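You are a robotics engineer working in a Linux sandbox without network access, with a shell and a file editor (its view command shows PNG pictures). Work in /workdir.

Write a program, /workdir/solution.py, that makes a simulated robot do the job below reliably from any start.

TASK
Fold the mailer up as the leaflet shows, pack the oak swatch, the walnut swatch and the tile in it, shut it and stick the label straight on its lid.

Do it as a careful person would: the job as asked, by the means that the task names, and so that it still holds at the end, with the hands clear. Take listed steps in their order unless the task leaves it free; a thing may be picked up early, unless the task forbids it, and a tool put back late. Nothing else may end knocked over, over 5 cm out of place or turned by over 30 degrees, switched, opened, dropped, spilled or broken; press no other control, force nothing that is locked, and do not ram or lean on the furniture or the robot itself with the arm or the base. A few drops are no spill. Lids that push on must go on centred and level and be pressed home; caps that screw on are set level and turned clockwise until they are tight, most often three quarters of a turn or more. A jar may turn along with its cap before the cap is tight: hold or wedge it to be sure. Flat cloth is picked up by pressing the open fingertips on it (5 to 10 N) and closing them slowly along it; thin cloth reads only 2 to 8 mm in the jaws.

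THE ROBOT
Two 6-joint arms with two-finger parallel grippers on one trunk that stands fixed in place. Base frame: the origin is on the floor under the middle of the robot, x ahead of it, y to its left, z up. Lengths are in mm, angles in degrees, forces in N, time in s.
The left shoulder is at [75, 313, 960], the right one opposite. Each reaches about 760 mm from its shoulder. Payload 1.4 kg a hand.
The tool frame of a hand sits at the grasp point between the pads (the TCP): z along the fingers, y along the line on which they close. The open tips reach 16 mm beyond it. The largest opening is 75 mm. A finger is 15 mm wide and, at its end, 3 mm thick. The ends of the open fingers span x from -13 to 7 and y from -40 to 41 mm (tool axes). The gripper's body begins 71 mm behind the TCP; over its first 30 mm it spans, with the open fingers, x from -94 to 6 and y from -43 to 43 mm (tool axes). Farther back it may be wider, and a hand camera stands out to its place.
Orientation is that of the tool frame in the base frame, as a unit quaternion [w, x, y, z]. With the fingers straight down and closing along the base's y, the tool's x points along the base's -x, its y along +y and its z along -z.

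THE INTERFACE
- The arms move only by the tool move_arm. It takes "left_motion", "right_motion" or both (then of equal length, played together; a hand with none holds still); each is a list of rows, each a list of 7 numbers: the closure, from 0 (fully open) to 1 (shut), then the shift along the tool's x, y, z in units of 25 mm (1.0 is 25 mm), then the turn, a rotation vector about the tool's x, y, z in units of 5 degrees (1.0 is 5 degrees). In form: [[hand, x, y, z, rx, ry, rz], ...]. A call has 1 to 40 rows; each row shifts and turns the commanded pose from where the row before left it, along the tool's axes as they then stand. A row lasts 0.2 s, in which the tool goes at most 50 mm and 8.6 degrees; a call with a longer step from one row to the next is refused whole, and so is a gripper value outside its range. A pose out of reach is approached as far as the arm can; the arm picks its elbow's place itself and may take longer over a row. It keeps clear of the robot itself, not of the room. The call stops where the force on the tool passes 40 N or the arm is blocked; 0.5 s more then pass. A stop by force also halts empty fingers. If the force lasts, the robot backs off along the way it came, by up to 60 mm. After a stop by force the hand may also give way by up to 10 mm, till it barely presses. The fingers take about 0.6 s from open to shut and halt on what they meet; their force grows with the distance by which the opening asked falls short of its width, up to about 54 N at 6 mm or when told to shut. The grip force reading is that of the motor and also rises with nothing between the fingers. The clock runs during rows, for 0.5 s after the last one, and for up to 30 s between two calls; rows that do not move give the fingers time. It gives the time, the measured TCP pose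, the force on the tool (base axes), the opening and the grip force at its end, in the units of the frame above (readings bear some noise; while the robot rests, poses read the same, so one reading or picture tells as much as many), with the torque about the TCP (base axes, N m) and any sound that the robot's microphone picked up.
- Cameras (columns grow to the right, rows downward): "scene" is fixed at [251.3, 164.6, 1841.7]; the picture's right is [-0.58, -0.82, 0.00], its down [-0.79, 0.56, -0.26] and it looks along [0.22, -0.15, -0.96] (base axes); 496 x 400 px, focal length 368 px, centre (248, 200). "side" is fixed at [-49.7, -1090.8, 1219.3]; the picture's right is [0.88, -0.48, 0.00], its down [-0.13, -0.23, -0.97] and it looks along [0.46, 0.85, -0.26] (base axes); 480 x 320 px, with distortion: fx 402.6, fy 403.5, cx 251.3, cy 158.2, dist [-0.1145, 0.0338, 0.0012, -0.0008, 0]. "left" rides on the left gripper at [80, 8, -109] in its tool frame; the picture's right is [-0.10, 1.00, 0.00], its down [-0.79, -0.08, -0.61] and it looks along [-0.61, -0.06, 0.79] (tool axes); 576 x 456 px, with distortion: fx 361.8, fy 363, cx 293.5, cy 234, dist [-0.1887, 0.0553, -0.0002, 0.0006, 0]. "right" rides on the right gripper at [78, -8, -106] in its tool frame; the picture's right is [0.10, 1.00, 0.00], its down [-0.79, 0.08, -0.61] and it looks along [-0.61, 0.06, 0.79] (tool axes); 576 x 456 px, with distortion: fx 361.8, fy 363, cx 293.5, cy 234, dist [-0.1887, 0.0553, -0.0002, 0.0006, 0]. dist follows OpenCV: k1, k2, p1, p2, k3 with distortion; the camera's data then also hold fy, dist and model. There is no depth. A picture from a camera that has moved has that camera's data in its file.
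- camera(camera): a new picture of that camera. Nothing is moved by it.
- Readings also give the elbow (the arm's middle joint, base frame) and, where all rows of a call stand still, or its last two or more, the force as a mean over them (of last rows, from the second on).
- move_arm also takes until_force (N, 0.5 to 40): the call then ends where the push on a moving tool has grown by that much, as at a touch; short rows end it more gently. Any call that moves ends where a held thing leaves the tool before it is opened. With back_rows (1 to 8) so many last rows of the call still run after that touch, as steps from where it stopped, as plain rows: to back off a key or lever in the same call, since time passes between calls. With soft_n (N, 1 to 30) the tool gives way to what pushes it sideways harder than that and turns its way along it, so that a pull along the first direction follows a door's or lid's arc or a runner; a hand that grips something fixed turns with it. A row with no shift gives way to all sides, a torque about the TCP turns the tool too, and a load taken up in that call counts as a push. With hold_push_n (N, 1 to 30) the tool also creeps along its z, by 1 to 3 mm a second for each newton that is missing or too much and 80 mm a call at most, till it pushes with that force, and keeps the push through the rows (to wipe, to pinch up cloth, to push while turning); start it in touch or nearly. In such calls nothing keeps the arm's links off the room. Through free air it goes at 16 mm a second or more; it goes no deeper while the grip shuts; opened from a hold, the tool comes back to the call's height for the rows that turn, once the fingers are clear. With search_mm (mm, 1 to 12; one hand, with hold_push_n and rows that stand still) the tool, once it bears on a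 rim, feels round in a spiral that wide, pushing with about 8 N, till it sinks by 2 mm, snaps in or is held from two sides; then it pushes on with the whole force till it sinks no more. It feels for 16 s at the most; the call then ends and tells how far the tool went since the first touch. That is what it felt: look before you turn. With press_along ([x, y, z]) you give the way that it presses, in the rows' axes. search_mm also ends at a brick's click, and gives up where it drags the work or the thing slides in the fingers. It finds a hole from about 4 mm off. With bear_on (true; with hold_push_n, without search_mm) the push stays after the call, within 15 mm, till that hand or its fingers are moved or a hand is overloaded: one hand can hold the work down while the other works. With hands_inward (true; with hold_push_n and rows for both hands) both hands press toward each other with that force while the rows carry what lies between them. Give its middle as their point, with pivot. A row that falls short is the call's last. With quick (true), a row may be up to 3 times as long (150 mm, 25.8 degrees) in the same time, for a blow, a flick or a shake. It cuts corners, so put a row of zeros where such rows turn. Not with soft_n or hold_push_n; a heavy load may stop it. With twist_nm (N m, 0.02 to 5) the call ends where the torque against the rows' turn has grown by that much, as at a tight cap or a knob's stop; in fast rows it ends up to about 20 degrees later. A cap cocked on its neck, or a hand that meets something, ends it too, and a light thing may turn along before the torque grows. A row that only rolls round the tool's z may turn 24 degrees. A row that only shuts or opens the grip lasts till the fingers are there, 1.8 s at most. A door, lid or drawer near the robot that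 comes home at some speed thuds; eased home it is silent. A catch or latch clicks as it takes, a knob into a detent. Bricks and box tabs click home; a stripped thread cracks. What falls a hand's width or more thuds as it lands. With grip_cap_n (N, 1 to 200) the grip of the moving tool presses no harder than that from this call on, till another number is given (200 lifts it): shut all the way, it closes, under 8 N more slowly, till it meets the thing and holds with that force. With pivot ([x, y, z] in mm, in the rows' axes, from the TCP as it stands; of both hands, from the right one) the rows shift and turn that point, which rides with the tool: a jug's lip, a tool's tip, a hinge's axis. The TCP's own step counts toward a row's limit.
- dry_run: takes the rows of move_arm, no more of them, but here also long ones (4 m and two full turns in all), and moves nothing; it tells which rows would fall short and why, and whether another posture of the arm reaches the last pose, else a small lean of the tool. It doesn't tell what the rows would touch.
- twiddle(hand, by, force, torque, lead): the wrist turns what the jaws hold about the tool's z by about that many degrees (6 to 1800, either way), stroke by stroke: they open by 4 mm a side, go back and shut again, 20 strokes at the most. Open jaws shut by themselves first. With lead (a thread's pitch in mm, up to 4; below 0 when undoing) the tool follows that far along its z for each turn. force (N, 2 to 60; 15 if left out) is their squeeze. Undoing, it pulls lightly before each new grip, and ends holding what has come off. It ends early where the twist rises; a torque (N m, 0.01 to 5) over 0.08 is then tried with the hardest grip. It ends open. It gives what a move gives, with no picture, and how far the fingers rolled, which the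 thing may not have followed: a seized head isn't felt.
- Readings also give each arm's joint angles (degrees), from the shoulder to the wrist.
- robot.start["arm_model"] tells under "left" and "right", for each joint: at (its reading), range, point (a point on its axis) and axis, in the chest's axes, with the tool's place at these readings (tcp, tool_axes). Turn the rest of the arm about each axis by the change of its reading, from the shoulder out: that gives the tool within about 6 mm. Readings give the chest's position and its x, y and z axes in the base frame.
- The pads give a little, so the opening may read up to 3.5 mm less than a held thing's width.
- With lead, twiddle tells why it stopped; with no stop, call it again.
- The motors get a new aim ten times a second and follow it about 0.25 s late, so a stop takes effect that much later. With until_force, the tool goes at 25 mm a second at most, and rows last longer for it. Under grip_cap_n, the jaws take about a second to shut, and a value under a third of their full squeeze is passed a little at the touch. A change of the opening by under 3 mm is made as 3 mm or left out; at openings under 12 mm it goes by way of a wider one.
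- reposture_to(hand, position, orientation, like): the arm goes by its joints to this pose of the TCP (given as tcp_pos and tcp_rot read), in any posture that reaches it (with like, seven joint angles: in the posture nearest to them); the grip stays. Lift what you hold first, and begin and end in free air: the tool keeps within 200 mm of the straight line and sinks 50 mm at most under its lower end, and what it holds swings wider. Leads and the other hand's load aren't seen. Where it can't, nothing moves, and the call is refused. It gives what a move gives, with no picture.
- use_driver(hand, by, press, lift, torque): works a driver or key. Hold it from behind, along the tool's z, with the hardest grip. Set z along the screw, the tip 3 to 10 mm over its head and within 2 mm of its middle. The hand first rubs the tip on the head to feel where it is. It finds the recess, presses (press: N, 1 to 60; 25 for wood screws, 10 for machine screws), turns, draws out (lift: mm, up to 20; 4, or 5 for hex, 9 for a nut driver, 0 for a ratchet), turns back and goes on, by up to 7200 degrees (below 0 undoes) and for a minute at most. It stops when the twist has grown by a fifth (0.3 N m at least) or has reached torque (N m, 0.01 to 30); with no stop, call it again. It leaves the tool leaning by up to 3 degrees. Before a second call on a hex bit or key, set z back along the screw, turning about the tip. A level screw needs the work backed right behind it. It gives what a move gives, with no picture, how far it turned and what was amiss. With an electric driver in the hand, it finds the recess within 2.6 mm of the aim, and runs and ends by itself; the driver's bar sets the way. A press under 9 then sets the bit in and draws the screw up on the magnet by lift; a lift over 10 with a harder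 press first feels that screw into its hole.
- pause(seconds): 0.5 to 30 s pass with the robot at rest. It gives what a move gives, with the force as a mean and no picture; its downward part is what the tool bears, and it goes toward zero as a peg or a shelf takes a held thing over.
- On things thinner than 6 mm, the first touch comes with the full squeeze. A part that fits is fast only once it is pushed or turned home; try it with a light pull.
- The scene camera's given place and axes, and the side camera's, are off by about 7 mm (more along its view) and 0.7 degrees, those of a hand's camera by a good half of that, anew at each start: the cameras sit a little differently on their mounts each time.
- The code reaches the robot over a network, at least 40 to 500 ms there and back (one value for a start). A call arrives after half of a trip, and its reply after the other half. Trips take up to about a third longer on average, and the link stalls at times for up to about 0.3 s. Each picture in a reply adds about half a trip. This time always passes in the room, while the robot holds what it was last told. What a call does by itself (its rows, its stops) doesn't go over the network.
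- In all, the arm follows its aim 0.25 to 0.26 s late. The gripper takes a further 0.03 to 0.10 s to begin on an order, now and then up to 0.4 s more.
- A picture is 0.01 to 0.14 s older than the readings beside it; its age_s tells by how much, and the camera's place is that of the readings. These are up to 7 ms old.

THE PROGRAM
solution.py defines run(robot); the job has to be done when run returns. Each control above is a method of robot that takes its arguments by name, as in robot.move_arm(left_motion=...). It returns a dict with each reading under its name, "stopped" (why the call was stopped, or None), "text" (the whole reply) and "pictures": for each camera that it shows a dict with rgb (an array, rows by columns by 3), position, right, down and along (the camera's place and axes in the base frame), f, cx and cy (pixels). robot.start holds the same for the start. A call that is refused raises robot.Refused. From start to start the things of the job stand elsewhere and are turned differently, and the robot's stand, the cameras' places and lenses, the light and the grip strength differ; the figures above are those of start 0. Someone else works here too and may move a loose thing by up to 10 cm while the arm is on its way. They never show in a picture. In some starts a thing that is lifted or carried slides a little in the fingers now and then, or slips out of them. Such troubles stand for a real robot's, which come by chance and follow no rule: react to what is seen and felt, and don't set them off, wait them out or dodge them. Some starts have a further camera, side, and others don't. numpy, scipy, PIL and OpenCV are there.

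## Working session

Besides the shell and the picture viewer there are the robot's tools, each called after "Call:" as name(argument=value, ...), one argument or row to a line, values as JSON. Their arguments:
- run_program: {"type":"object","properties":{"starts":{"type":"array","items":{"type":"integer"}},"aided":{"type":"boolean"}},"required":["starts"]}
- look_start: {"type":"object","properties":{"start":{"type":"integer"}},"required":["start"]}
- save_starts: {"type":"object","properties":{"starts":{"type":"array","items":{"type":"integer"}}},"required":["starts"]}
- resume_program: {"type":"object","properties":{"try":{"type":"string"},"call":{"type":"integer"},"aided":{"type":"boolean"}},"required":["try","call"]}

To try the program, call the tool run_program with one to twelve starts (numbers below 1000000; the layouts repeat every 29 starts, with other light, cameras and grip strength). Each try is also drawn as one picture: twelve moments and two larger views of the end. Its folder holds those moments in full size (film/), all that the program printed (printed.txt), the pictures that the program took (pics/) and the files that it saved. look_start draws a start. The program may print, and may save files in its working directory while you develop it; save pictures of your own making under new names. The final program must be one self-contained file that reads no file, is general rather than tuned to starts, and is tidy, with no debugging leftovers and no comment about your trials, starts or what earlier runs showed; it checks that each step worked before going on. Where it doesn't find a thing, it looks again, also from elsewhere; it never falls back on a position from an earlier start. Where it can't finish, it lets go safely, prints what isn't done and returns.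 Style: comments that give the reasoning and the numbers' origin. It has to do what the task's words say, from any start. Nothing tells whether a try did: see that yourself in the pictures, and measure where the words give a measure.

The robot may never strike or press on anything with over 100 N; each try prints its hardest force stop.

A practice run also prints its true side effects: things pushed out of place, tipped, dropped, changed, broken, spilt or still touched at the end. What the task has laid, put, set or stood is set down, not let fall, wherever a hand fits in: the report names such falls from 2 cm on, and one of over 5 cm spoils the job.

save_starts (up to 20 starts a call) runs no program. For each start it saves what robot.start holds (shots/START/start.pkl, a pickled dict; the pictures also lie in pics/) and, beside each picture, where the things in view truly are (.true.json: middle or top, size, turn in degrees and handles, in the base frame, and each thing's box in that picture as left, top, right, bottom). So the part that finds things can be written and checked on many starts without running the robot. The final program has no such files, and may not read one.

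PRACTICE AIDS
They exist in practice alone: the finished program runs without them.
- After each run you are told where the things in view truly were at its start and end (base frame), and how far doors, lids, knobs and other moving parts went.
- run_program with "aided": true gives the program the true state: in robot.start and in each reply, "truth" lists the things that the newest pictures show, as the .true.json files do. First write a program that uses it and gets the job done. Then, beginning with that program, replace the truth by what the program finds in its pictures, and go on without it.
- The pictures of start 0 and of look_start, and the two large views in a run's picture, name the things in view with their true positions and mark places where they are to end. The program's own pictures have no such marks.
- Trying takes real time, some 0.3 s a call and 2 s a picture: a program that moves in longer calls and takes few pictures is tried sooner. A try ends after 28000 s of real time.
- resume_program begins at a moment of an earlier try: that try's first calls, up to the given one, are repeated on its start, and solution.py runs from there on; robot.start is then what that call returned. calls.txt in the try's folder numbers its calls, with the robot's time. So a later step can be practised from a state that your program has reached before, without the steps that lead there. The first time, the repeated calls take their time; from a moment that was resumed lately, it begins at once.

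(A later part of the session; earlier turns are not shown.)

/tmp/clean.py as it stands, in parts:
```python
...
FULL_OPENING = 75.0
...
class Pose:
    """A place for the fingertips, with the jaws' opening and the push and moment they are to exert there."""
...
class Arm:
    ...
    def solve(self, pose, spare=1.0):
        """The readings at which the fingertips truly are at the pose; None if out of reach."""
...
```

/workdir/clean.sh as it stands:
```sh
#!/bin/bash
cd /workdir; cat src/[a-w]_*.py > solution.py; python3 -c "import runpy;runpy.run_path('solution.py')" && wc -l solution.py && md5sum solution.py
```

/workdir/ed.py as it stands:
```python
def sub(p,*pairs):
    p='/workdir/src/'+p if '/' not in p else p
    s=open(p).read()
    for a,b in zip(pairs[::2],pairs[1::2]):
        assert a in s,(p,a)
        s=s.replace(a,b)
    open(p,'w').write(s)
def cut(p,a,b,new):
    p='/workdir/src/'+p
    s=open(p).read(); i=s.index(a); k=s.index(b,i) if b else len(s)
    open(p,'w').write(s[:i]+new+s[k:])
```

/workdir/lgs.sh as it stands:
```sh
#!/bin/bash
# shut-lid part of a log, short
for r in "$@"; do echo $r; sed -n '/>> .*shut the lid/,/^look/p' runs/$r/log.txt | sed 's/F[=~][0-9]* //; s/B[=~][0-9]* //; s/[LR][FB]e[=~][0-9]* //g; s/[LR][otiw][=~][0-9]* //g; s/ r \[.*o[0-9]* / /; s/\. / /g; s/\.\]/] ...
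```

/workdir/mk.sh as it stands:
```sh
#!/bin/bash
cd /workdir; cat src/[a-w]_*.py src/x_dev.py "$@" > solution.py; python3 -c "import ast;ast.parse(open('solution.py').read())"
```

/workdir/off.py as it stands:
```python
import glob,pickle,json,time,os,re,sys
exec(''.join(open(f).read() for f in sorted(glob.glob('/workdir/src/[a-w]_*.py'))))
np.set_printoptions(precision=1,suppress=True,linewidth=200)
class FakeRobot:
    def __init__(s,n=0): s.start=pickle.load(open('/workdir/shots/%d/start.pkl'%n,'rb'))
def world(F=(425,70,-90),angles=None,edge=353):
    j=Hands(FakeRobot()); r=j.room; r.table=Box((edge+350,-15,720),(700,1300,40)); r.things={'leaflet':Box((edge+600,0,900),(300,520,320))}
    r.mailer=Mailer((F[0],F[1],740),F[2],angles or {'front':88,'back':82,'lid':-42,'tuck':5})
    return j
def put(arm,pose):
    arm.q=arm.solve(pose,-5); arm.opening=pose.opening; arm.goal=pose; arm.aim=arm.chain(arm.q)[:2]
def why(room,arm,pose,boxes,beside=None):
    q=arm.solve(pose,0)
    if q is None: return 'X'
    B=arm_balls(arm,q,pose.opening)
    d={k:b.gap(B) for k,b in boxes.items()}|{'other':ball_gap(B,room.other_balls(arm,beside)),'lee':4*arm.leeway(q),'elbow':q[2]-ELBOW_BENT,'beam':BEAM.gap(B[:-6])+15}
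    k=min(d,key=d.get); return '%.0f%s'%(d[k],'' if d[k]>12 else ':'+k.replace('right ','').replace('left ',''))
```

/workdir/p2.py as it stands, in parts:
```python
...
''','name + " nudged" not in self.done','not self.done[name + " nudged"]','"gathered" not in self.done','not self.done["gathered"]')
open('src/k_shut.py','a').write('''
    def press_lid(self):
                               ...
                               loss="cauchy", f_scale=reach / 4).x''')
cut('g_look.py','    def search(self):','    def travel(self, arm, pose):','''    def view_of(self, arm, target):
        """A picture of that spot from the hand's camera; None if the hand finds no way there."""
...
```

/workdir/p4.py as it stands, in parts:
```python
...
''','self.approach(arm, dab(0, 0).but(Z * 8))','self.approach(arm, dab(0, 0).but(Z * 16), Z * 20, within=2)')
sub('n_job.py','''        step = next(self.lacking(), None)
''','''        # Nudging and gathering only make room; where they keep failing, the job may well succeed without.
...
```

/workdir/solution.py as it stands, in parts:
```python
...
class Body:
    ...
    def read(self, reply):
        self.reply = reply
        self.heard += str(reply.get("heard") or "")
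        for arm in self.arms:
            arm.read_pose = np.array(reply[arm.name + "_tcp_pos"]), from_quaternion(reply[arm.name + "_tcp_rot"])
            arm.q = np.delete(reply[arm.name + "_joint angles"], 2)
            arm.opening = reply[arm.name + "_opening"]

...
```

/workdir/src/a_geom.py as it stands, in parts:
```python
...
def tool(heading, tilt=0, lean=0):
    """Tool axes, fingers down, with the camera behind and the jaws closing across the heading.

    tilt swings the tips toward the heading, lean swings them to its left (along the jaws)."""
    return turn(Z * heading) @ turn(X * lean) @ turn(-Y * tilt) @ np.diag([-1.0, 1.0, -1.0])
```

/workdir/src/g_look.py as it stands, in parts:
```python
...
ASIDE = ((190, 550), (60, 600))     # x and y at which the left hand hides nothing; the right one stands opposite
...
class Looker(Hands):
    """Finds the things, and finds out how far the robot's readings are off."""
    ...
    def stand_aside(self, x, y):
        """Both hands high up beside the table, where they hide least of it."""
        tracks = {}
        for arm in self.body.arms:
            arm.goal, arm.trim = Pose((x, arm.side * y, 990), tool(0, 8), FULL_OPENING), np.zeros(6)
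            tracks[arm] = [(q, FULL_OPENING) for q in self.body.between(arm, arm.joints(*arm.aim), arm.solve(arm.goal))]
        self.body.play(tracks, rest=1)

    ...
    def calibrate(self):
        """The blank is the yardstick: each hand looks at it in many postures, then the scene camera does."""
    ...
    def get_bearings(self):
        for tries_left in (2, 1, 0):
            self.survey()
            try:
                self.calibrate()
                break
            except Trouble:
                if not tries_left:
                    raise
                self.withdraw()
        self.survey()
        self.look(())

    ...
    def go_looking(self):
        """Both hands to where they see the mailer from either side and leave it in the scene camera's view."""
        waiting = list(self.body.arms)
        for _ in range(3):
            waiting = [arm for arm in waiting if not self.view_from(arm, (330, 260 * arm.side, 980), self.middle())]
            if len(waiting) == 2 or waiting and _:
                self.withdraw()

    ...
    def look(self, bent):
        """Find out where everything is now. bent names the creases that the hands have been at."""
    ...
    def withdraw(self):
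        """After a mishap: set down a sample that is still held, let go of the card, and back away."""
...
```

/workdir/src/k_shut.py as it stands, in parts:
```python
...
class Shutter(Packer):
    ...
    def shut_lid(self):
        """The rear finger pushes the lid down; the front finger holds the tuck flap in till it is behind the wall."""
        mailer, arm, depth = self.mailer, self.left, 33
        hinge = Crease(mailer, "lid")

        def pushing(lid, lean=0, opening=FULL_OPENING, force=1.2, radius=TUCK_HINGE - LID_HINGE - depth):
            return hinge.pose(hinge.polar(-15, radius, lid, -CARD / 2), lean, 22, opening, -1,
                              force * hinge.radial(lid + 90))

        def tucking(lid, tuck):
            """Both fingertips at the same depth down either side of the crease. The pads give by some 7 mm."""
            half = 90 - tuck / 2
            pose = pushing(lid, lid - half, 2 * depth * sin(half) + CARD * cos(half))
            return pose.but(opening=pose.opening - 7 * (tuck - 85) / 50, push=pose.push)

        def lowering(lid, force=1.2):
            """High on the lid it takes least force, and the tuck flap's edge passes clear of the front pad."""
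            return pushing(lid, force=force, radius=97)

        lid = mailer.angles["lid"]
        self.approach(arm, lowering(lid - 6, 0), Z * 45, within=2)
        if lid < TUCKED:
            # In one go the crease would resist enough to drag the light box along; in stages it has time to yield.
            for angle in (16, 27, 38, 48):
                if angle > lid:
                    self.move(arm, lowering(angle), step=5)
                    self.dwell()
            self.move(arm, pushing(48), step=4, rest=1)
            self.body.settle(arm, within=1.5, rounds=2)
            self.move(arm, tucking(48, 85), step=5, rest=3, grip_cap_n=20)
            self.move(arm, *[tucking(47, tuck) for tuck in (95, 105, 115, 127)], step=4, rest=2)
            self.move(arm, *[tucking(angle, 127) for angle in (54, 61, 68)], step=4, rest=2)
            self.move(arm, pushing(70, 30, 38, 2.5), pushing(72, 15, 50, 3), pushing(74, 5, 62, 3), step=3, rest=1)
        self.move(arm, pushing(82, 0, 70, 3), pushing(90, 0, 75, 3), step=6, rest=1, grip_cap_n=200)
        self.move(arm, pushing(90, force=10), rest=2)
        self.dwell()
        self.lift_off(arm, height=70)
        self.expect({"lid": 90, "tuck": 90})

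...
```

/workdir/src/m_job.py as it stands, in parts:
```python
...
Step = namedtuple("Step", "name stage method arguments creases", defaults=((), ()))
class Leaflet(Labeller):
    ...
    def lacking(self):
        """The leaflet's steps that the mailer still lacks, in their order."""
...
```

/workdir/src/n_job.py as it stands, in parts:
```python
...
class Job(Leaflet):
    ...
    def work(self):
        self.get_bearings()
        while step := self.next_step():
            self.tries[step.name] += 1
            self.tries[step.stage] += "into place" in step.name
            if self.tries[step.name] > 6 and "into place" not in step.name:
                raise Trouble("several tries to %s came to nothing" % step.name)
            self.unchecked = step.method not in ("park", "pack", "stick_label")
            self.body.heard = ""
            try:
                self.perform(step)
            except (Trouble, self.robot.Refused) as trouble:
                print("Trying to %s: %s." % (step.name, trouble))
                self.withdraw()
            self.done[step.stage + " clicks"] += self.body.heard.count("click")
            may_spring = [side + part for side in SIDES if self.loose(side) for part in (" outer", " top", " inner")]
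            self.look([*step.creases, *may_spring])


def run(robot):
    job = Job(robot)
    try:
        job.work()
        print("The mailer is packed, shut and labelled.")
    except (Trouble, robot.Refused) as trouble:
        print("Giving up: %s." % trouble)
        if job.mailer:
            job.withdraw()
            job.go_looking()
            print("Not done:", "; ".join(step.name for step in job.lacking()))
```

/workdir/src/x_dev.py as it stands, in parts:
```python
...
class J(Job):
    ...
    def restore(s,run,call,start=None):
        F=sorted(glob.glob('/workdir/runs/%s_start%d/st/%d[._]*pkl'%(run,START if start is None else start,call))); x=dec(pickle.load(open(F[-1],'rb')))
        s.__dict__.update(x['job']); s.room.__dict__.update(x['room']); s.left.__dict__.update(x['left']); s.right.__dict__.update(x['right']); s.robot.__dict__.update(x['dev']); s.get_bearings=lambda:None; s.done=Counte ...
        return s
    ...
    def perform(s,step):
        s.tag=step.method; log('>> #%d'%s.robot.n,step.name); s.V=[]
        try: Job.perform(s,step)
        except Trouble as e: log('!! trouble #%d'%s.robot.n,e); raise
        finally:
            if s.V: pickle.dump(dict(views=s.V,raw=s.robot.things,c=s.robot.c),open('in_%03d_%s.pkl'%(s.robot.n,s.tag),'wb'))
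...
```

```bash
cd /workdir; python3 - <<'E'
from ed import *
sub('g_look.py','''            arm.goal, arm.trim = Pose((x, arm.side * y, 990), tool(0, 8), FULL_OPENING), np.zeros(6)
            tracks[arm]''','''            arm.goal, arm.trim = Pose((x, arm.side * y, 990), tool(0, 0, arm.side * 10), FULL_OPENING), np.zeros(6)
            tracks[arm]''','''            try:
                self.calibrate()
                break
            except Trouble:''','''            try:
                self.calibrate()
                break
            except (Trouble, ValueError):''')
sub('k_shut.py','self.mailer, self.left, 33','self.mailer, self.left, 37','(95, 105, 115, 127)','(95, 107, 119, 131)','tucking(angle, 127)','tucking(angle, 131)')
sub('n_job.py','except (Trouble, self.robot.Refused) as trouble:','except (Trouble, ValueError, self.robot.Refused) as trouble:')
cut('n_job.py','    except (Trouble, robot.Refused) as trouble:',None,'''    except Exception as trouble:    # whatever it was, the hands have to let go and get clear
        print("Giving up: %s." % trouble)
        if job.mailer:
            with suppress(Trouble, robot.Refused):
                job.withdraw()
                job.go_looking()
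        print("Not done:", "; ".join(step.name for step in job.lacking()) if job.mailer else "all of it")
''')
E
cat > q2.py <<'E'
from off import *
j=Looker(FakeRobot(0))
for x,y in ASIDE: print([np.round(a.solve(Pose((x,a.side*y,990),tool(0,0,a.side*10)),-9)) for a in j.body.arms])
E
python3 q2.py; grep -n "arm.solve\|\.solve(" src/[f-n]_*.py | cut -c1-150
cat > e50.py <<'E'
def run(robot):
    j=J(robot).restore('092',817)
    j.perform(Step("shut the lid", "lid", "shut_lid", (), ["lid", "tuck"])); j.look(["lid","tuck"])
    real=j.room.margin
    def margin(arm,poses,touching=(),**k):
        f=sys._getframe(1).f_locals
        return -1 if touching==("feeder",) and f.get('skew')!=-38 else real(arm,poses,touching,**k)
    j.room.margin=margin; j.save=lambda n:None
    j.perform(Step("lay the label on the lid", "lid", "stick_label", (), ["lid"])); j.look(["lid"])
E
./mk.sh e50.py
```

```text
[array([-50.,   0.,  99.,  73.,  97., -51.]), array([-50.,   0.,  99.,  73.,  97., -51.])]
[array([-79.,  -3., 101.,  71.,  93., -80.]), array([-79.,  -3., 101.,  71.,  93., -80.])]
src/f_state.py:105:        change = np.linalg.solve(normal, right)
src/g_look.py:38:            tracks[arm] = [(q, FULL_OPENING) for q in self.body.between(arm, arm.joints(*arm.aim), arm.solve(arm.goal))]
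src/g_look.py:102:            q = arm.solve(pose, spare=8)
src/g_look.py:295:                way = next((way for way in ways if all(arm.solve(pose) is not None for pose in way)), [here])
src/i_fold.py:156:                      if arm.solve(holding(angle), spare=6) is not None), to)
src/m_job.py:78:        arm.q, arm.goal, arm.opening = arm.solve(poses[-1], spare=0), poses[-1], poses[-1].opening
src/m_job.py:125:                    arm.q, arm.goal = arm.solve(arm.home()), arm.home()
```

Call:
resume_program(
  try="092_start1009",
  call=817,
  aided=true,
)

```text
start 1009: the program ran to its end; ended at 2157 s after 62 calls; force stops 0; side effects: none; picture: runs/097_start1009/film.png
truly, at the start (base frame, mm): mailer middle [458.0, -124.0, 741.0], turned 7.0 degrees; oak swatch middle [354.0, 212.0, 748.0], turned 62.0 degrees; mailer inside top [458.0, -120.0, 743.0], turned 7.0 degrees; walnut swatch middle [540.0, 224.0, 748.0], turned 103.0 degrees; tile middle [404.0, 331.0, 748.0], turned -85.0 degrees; label middle [330.0, -382.0, 815.0], turned -90.0 degrees; label feeder middle [378.0, -382.0, 777.0], turned -90.0 degrees; mailer left lid wing middle [331.0, 35.0, 741.0], turned to 0.0 degrees (shut 90.0, open 0.0); mailer tuck flap middle [425.0, 131.0, 741.0], turned to -0.0 degrees (shut 90.0, open 0.0); mailer lid middle [436.0, 49.0, 741.0], turned to -0.0 degrees (shut 90.0, open 0.0); mailer left back ear middle [333.0, -53.0, 741.0], turned to 0.0 degrees (shut 90.0, open 0.0); mailer back wall middle [447.0, -37.0, 741.0], turned to -0.0 degrees (shut 90.0, open 0.0); mailer right lid wing middle [540.0, 63.0, 741.0], turned to 0.0 degrees (shut 90.0, open 0.0); mailer left front ear middle [355.0, -225.0, 741.0], turned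 to -0.0 degrees (shut 90.0, open 0.0); mailer left outer wall middle [334.0, -140.0, 741.0], turned to -0.0 degrees (shut 90.0, open 0.0); mailer left wall top middle [300.0, -145.0, 741.0], turned to -0.0 degrees (shut 90.0, open 0.0)
truly, at the end (base frame, mm): mailer middle [389.0, 23.0, 741.0], turned -88.0 degrees; oak swatch middle [389.0, 75.0, 751.0], turned 2.0 degrees; mailer inside top [393.0, 23.0, 743.0], turned -88.0 degrees; walnut swatch middle [391.0, -21.0, 751.0], turned -178.0 degrees; tile middle [393.0, 25.0, 751.0], turned 2.0 degrees; label middle [390.0, -1.0, 804.0], turned -89.0 degrees; label feeder middle [378.0, -382.0, 777.0], turned -90.0 degrees; mailer left wall top middle [386.0, 113.0, 805.0], turned to 84.3 degrees (shut 90.0, open 0.0); mailer right wall top middle [392.0, -67.0, 805.0], turned to 89.3 degrees (shut 90.0, open 0.0); mailer left front ear middle [354.0, 112.0, 772.0], turned to 89.5 degrees (shut 90.0, open 0.0); mailer left outer wall middle [386.0, 116.0, 773.0], turned to 89.6 degrees (shut 90.0, open 0.0); mailer left lid wing middle [387.0, 104.0, 779.0], turned to 92.5 degrees (shut 90.0, open 0.0); mailer left inner wall middle [386.0, 109.0, 774.0], turned to 95.0 degrees (shut 90.0, open 0.0); mailer left back ear middle [417.0, 114.0, 771.0], turned to 89.5 degrees (shut 90.0, open 0.0); mailer right front ear middle [360.0, -68.0, 772.0], turned to 89.5 degrees (shut 90.0, open 0.0); mailer right outer wall middle [392.0, -71.0, 773.0], turned to 89.6 degrees (shut 90.0, open 0.0)
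truly, parts that move: mailer left lid wing turns from 90 (shut) to 0 (open) degrees: 0 at the start, -1.7 to 155.5 on the way, 92.5 at the end; mailer tuck flap turns from 90 (shut) to 0 (open) degrees: -0 at the start, -0 to 144 on the way, 88.4 at the end; mailer lid turns from 90 (shut) to 0 (open) degrees: -0 at the start, -85.8 to 91.3 on the way, 91.2 at the end; mailer left back ear turns from 90 (shut) to 0 (open) degrees: 0 at the start, -27.5 to 148.3 on the way, 89.5 at the end; mailer back wall turns from 90 (shut) to 0 (open) degrees: -0 at the start, -0.1 to 146.4 on the way, 91.2 at the end; mailer right lid wing turns from 90 (shut) to 0 (open) degrees: 0 at the start, -2 to 159.1 on the way, 93.8 at the end; mailer left front ear turns from 90 (shut) to 0 (open) degrees: -0 at the start, -22.3 to 148.9 on the way, 89.5 at the end; mailer left outer wall turns from 90 (shut) to 0 (open) degrees: -0 at the start, -7.4 to 90.4 on the way, 89.6 at the end
```

```bash
cd /workdir; ./lgs.sh 097_start1009; sed -n '/>> .*lay the label/,$p' runs/097_start1009/log.txt | grep -E '^(==|!!|look)|lay_label' | cut -c1-90
```

```text
097_start1009
>> #817 shut the lid
#818 settled l [ -7 41 207] e[1 1 0] F[0 0 0] o75 lid=-8 tuck=81 | 396 21 y-90
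#819 approach l [ -8 41 160] e[ 1 1 -2] F[1 2 0] o75 lid=-8 tuck=81 | 396 21 y-90
#819 settled l [ -8 41 160] e[ 1 1 -2] F[1 2 0] o75 lid=-8 tuck=81 | 396 21 y-90
#820 shut_lid l [-10 -8 158] e[-1 -1 -3] F[0 3 1] o75 lid=12 tuck=81 | 388 22 y-88
#822 shut_lid l [-10 -24 152] e[-1 -0 -2] F[-0 3 1] o75 lid=22 tuck=81 | 388 22 y-88
#824 shut_lid l [ -9 -39 143] e[-1 0 -1] F[-2 -2 0] o75 lid=33 tuck=81 | 388 22 y-88
#826 shut_lid l [ -8 -50 133] e[ 1 2 -0] F[2 4 1] o75 lid=43 tuck=81 | 388 22 y-88
#828 shut_lid l [ -8 -35 119] e[ 1 -0 3] F[-2 -1 2] o75 lid=42 tuck=81 | 388 22 y-88
#830 settled l [ -8 -34 117] e[ 1 0 -0] F[-0 -1 2] o75 lid=43 tuck=81 | 388 22 y-88
#831 shut_lid l [ -8 -28 115] e[ 1 -3 -2] F[2 3 3] o55 lid=45 tuck=96 | 386 22 y-87
#832 shut_lid l [ -9 -16 105] e[-1 -4 -6] F[1 0 2] o28 lid=52 tuck=141 | 392 23 y-89
#833 shut_lid l [ -9 -25 80] e[-1 -1 -3] F[-0 -1 3] o25 lid=71 tuck=144 | 392 23 y-88
#834 shut_lid l [-10 -42 82] e[-1 2 -4] F[-1 0 2] o62 lid=75 tuck=102 | 389 23 y-88
#835 shut_lid l [ -9 -49 69] e[-0 5 1] F[-0 0 4] o75 lid=88 tuck=91 | 389 23 y-88
#836 shut_lid l [ -8 -48 66] e[ 0 5 -2] F[-0 0 10] o75 lid=91 tuck=89 | 389 23 y-88
#838 lift_off l [-10 -49 133] e[-1 -1 -4] F[ 1 0 -2] o75 lid=91 tuck=88 | 389 23 y-88
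look shut_lid lid=93 tuck=85 | 378 18 0 y-89 off [-1.5 -8.7] 2.2
== slip [ 4.1 -3.3  0. ] -0.6
#860 lay_label r [ 48.   5. 112.] e[-3. -1.  1.] F[-0.  0.  1.] o0 F=89 B=91 RFe=90 LFe~90
#862 lay_label r [ 52. -14.  73.] e[ 1.  0. -0.] F[-0.  1.  2.] o0 F=89 B=91 RFe=90 LFe~90
#866 lay_label r [ 52. -10.  76.] e[ 1. -1. -2.] F[ 0. -1. -0.] o14 F=89 B=91 RFe=90 LFe~9
#867 lay_label r [ 71. -55. 105.] e[ 0. -1. -3.] F[-1.  4. -4.] o14 F=89 B=91 RFe=90 LFe~9
look stick_label F=90 B=90 lid=92 tuck=85 RFe=90 RBe=90 Ro=90 Rt=90 Ri=90 Rw=90 LFe=90 LBe
!! laid[24.  1.]-0.2
```

```bash
cd /workdir; python3 - <<'E'
from ed import *
sub('k_shut.py','''            """High on the lid it takes least force, and the tuck flap's edge passes clear of the front pad."""
            return pushing(lid, force=force, radius=97)''','''            """High on the lid, so that the tuck flap's edge passes clear of the front pad.

            The finger keeps sliding toward the hinge: then its friction holds the light box down, not up."""
            return pushing(lid, force=force, radius=np.interp(lid, (-14, 48), (100, 83)))''',
'''would resist enough to drag the light box along;''','''would resist enough to drag the box along;''','(16, 27, 38, 48)','(6, 20, 34, 48)')
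E
cat > e50.py <<'E'
def run(robot):
    j=J(robot).restore('092',817)
    j.perform(Step("shut the lid", "lid", "shut_lid", (), ["lid", "tuck"])); j.look(["lid","tuck"])
E
./mk.sh e50.py
```

```text
(no output)
```

Call:
resume_program(
  try="092_start1009",
  call=817,
  aided=true,
)

```text
start 1009: the program ran to its end; ended at 2063 s after 31 calls; force stops 0; side effects: none; picture: runs/098_start1009/film.png
truly, at the start (base frame, mm): mailer middle [458.0, -124.0, 741.0], turned 7.0 degrees; oak swatch middle [354.0, 212.0, 748.0], turned 62.0 degrees; mailer inside top [458.0, -120.0, 743.0], turned 7.0 degrees; walnut swatch middle [540.0, 224.0, 748.0], turned 103.0 degrees; tile middle [404.0, 331.0, 748.0], turned -85.0 degrees; label middle [330.0, -382.0, 815.0], turned -90.0 degrees; label feeder middle [378.0, -382.0, 777.0], turned -90.0 degrees; mailer left lid wing middle [331.0, 35.0, 741.0], turned to 0.0 degrees (shut 90.0, open 0.0); mailer tuck flap middle [425.0, 131.0, 741.0], turned to -0.0 degrees (shut 90.0, open 0.0); mailer lid middle [436.0, 49.0, 741.0], turned to -0.0 degrees (shut 90.0, open 0.0); mailer left back ear middle [333.0, -53.0, 741.0], turned to 0.0 degrees (shut 90.0, open 0.0); mailer back wall middle [447.0, -37.0, 741.0], turned to -0.0 degrees (shut 90.0, open 0.0); mailer right lid wing middle [540.0, 63.0, 741.0], turned to 0.0 degrees (shut 90.0, open 0.0); mailer left front ear middle [355.0, -225.0, 741.0], turned to -0.0 degrees (shut 90.0, open 0.0); mailer left outer wall middle [334.0, -140.0, 741.0], turned to -0.0 degrees (shut 90.0, open 0.0); mailer left wall top middle [300.0, -145.0, 741.0], turned to -0.0 degrees (shut 90.0, open 0.0)
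truly, at the end (base frame, mm): mailer middle [399.0, 22.0, 741.0], turned -89.0 degrees; walnut swatch middle [399.0, -22.0, 751.0], turned -180.0 degrees; tile middle [403.0, 24.0, 751.0], turned 0.0 degrees; label middle [330.0, -382.0, 815.0], turned -90.0 degrees; label feeder middle [378.0, -382.0, 777.0], turned -90.0 degrees; mailer left wall top middle [398.0, 112.0, 805.0], turned to 84.3 degrees (shut 90.0, open 0.0); mailer left front ear middle [366.0, 112.0, 772.0], turned to 89.5 degrees (shut 90.0, open 0.0); mailer right wall top middle [400.0, -68.0, 805.0], turned to 89.4 degrees (shut 90.0, open 0.0); mailer left outer wall middle [398.0, 116.0, 773.0], turned to 89.6 degrees (shut 90.0, open 0.0); mailer left lid wing middle [399.0, 103.0, 779.0], turned to 92.6 degrees (shut 90.0, open 0.0); mailer left inner wall middle [398.0, 108.0, 774.0], turned to 95.0 degrees (shut 90.0, open 0.0); mailer right outer wall middle [400.0, -72.0, 773.0], turned to 89.6 degrees (shut 90.0, open 0.0); mailer right inner wall middle [400.0, -64.0, 774.0], turned to 90.0 degrees (shut 90.0, open 0.0); mailer right lid wing middle [401.0, -58.0, 779.0], turned to 93.9 degrees (shut 90.0, open 0.0); mailer lid middle [399.0, 22.0, 802.0], turned to 91.2 degrees (shut 90.0, open 0.0); mailer front wall middle [342.0, 21.0, 773.0], turned to 89.2 degrees (shut 90.0, open 0.0)
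truly, parts that move: mailer left lid wing turns from 90 (shut) to 0 (open) degrees: 0 at the start, 0 to 92.7 on the way, 92.6 at the end; mailer tuck flap turns from 90 (shut) to 0 (open) degrees: -0 at the start, -0 to 130.7 on the way, 88.4 at the end; mailer lid turns from 90 (shut) to 0 (open) degrees: -0 at the start, -7.9 to 91.2 on the way, 91.2 at the end; mailer left back ear turns from 90 (shut) to 0 (open) degrees: 0 at the start, 0 to 0 on the way, 0 at the end; mailer back wall turns from 90 (shut) to 0 (open) degrees: -0 at the start, -0 to 91.2 on the way, 91.2 at the end; mailer right lid wing turns from 90 (shut) to 0 (open) degrees: 0 at the start, 0 to 94 on the way, 93.9 at the end; mailer left front ear turns from 90 (shut) to 0 (open) degrees: -0 at the start, -0 to 89.5 on the way, 89.5 at the end; mailer left outer wall turns from 90 (shut) to 0 (open) degrees: -0 at the start, -0 to 89.6 on the way, 89.6 at the end
```

```bash
cd /workdir; ./lgs.sh 098_start1009
```

```text
098_start1009
>> #817 shut the lid
#818 settled l [ -9 41 212] e[-0 0 3] F[-2 -4 -1] o75 lid=-8 tuck=81 | 396 21 y-90
#819 approach l [ -8 41 163] e[ 0 0 -1] F[1 2 0] o75 lid=-8 tuck=81 | 396 21 y-90
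#819 settled l [ -8 41 163] e[ 0 0 -1] F[1 2 0] o75 lid=-8 tuck=81 | 396 21 y-90
#820 shut_lid l [ -9 9 159] e[-1 -1 -2] F[1 4 0] o75 lid=7 tuck=81 | 396 21 y-90
#822 shut_lid l [ -9 -11 152] e[-1 -1 -1] F[2 3 1] o75 lid=21 tuck=81 | 396 21 y-90
#824 shut_lid l [ -8 -28 140] e[0 1 0] F[1 3 0] o75 lid=33 tuck=81 | 396 21 y-90
#826 shut_lid l [ -8 -39 125] e[1 3 1] F[-3 -2 1] o75 lid=45 tuck=81 | 396 21 y-90
#828 shut_lid l [ -8 -36 119] e[ 1 -1 3] F[ 0 -1 2] o75 lid=47 tuck=81 | 396 21 y-90
#829 settled l [ -8 -34 117] e[1 0 1] F[-1 -2 1] o75 lid=46 tuck=81 | 396 21 y-90
#830 shut_lid l [ -7 -27 116] e[ 2 -2 -1] F[-4 -4 1] o55 lid=47 tuck=87 | 393 21 y-89
#831 shut_lid l [ -8 -15 107] e[ 0 -3 -4] F[1 2 1] o27 lid=55 tuck=131 | 401 22 y-90
#832 shut_lid l [ -9 -25 81] e[-0 -1 -2] F[-1 -0 2] o27 lid=72 tuck=129 | 402 22 y-90
#833 shut_lid l [ -9 -41 83] e[-0 3 -3] F[-1 0 1] o62 lid=75 tuck=101 | 399 22 y-89
#834 shut_lid l [ -9 -47 69] e[-0 7 1] F[0 1 5] o73 lid=88 tuck=92 | 399 22 y-89
#835 shut_lid l [ -8 -47 66] e[ 1 7 -3] F[0 1 9] o73 lid=91 tuck=88 | 399 22 y-89
#837 lift_off l [ -9 -46 131] e[-1 0 -4] F[ 0 -0 -1] o73 lid=91 tuck=88 | 399 22 y-89
look shut_lid lid=93 tuck=85 | 389 17 0 y-90 off [-0.5 1.5] 0.7
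```

```bash
cd /workdir; ./clean.sh; python3 -c "import ast;ast.parse(open('solution.py').read())"; awk 'length>120' solution.py | head; wc -l solution.py; cp -r src bak_1645; python3 -m pyflakes solution.py 2>&1 | head -5
```

```text
2916 solution.py
c4e0b41401bb3ad449092c178df3fe54  solution.py
2916 solution.py
python3.13: No module named pyflakes
```

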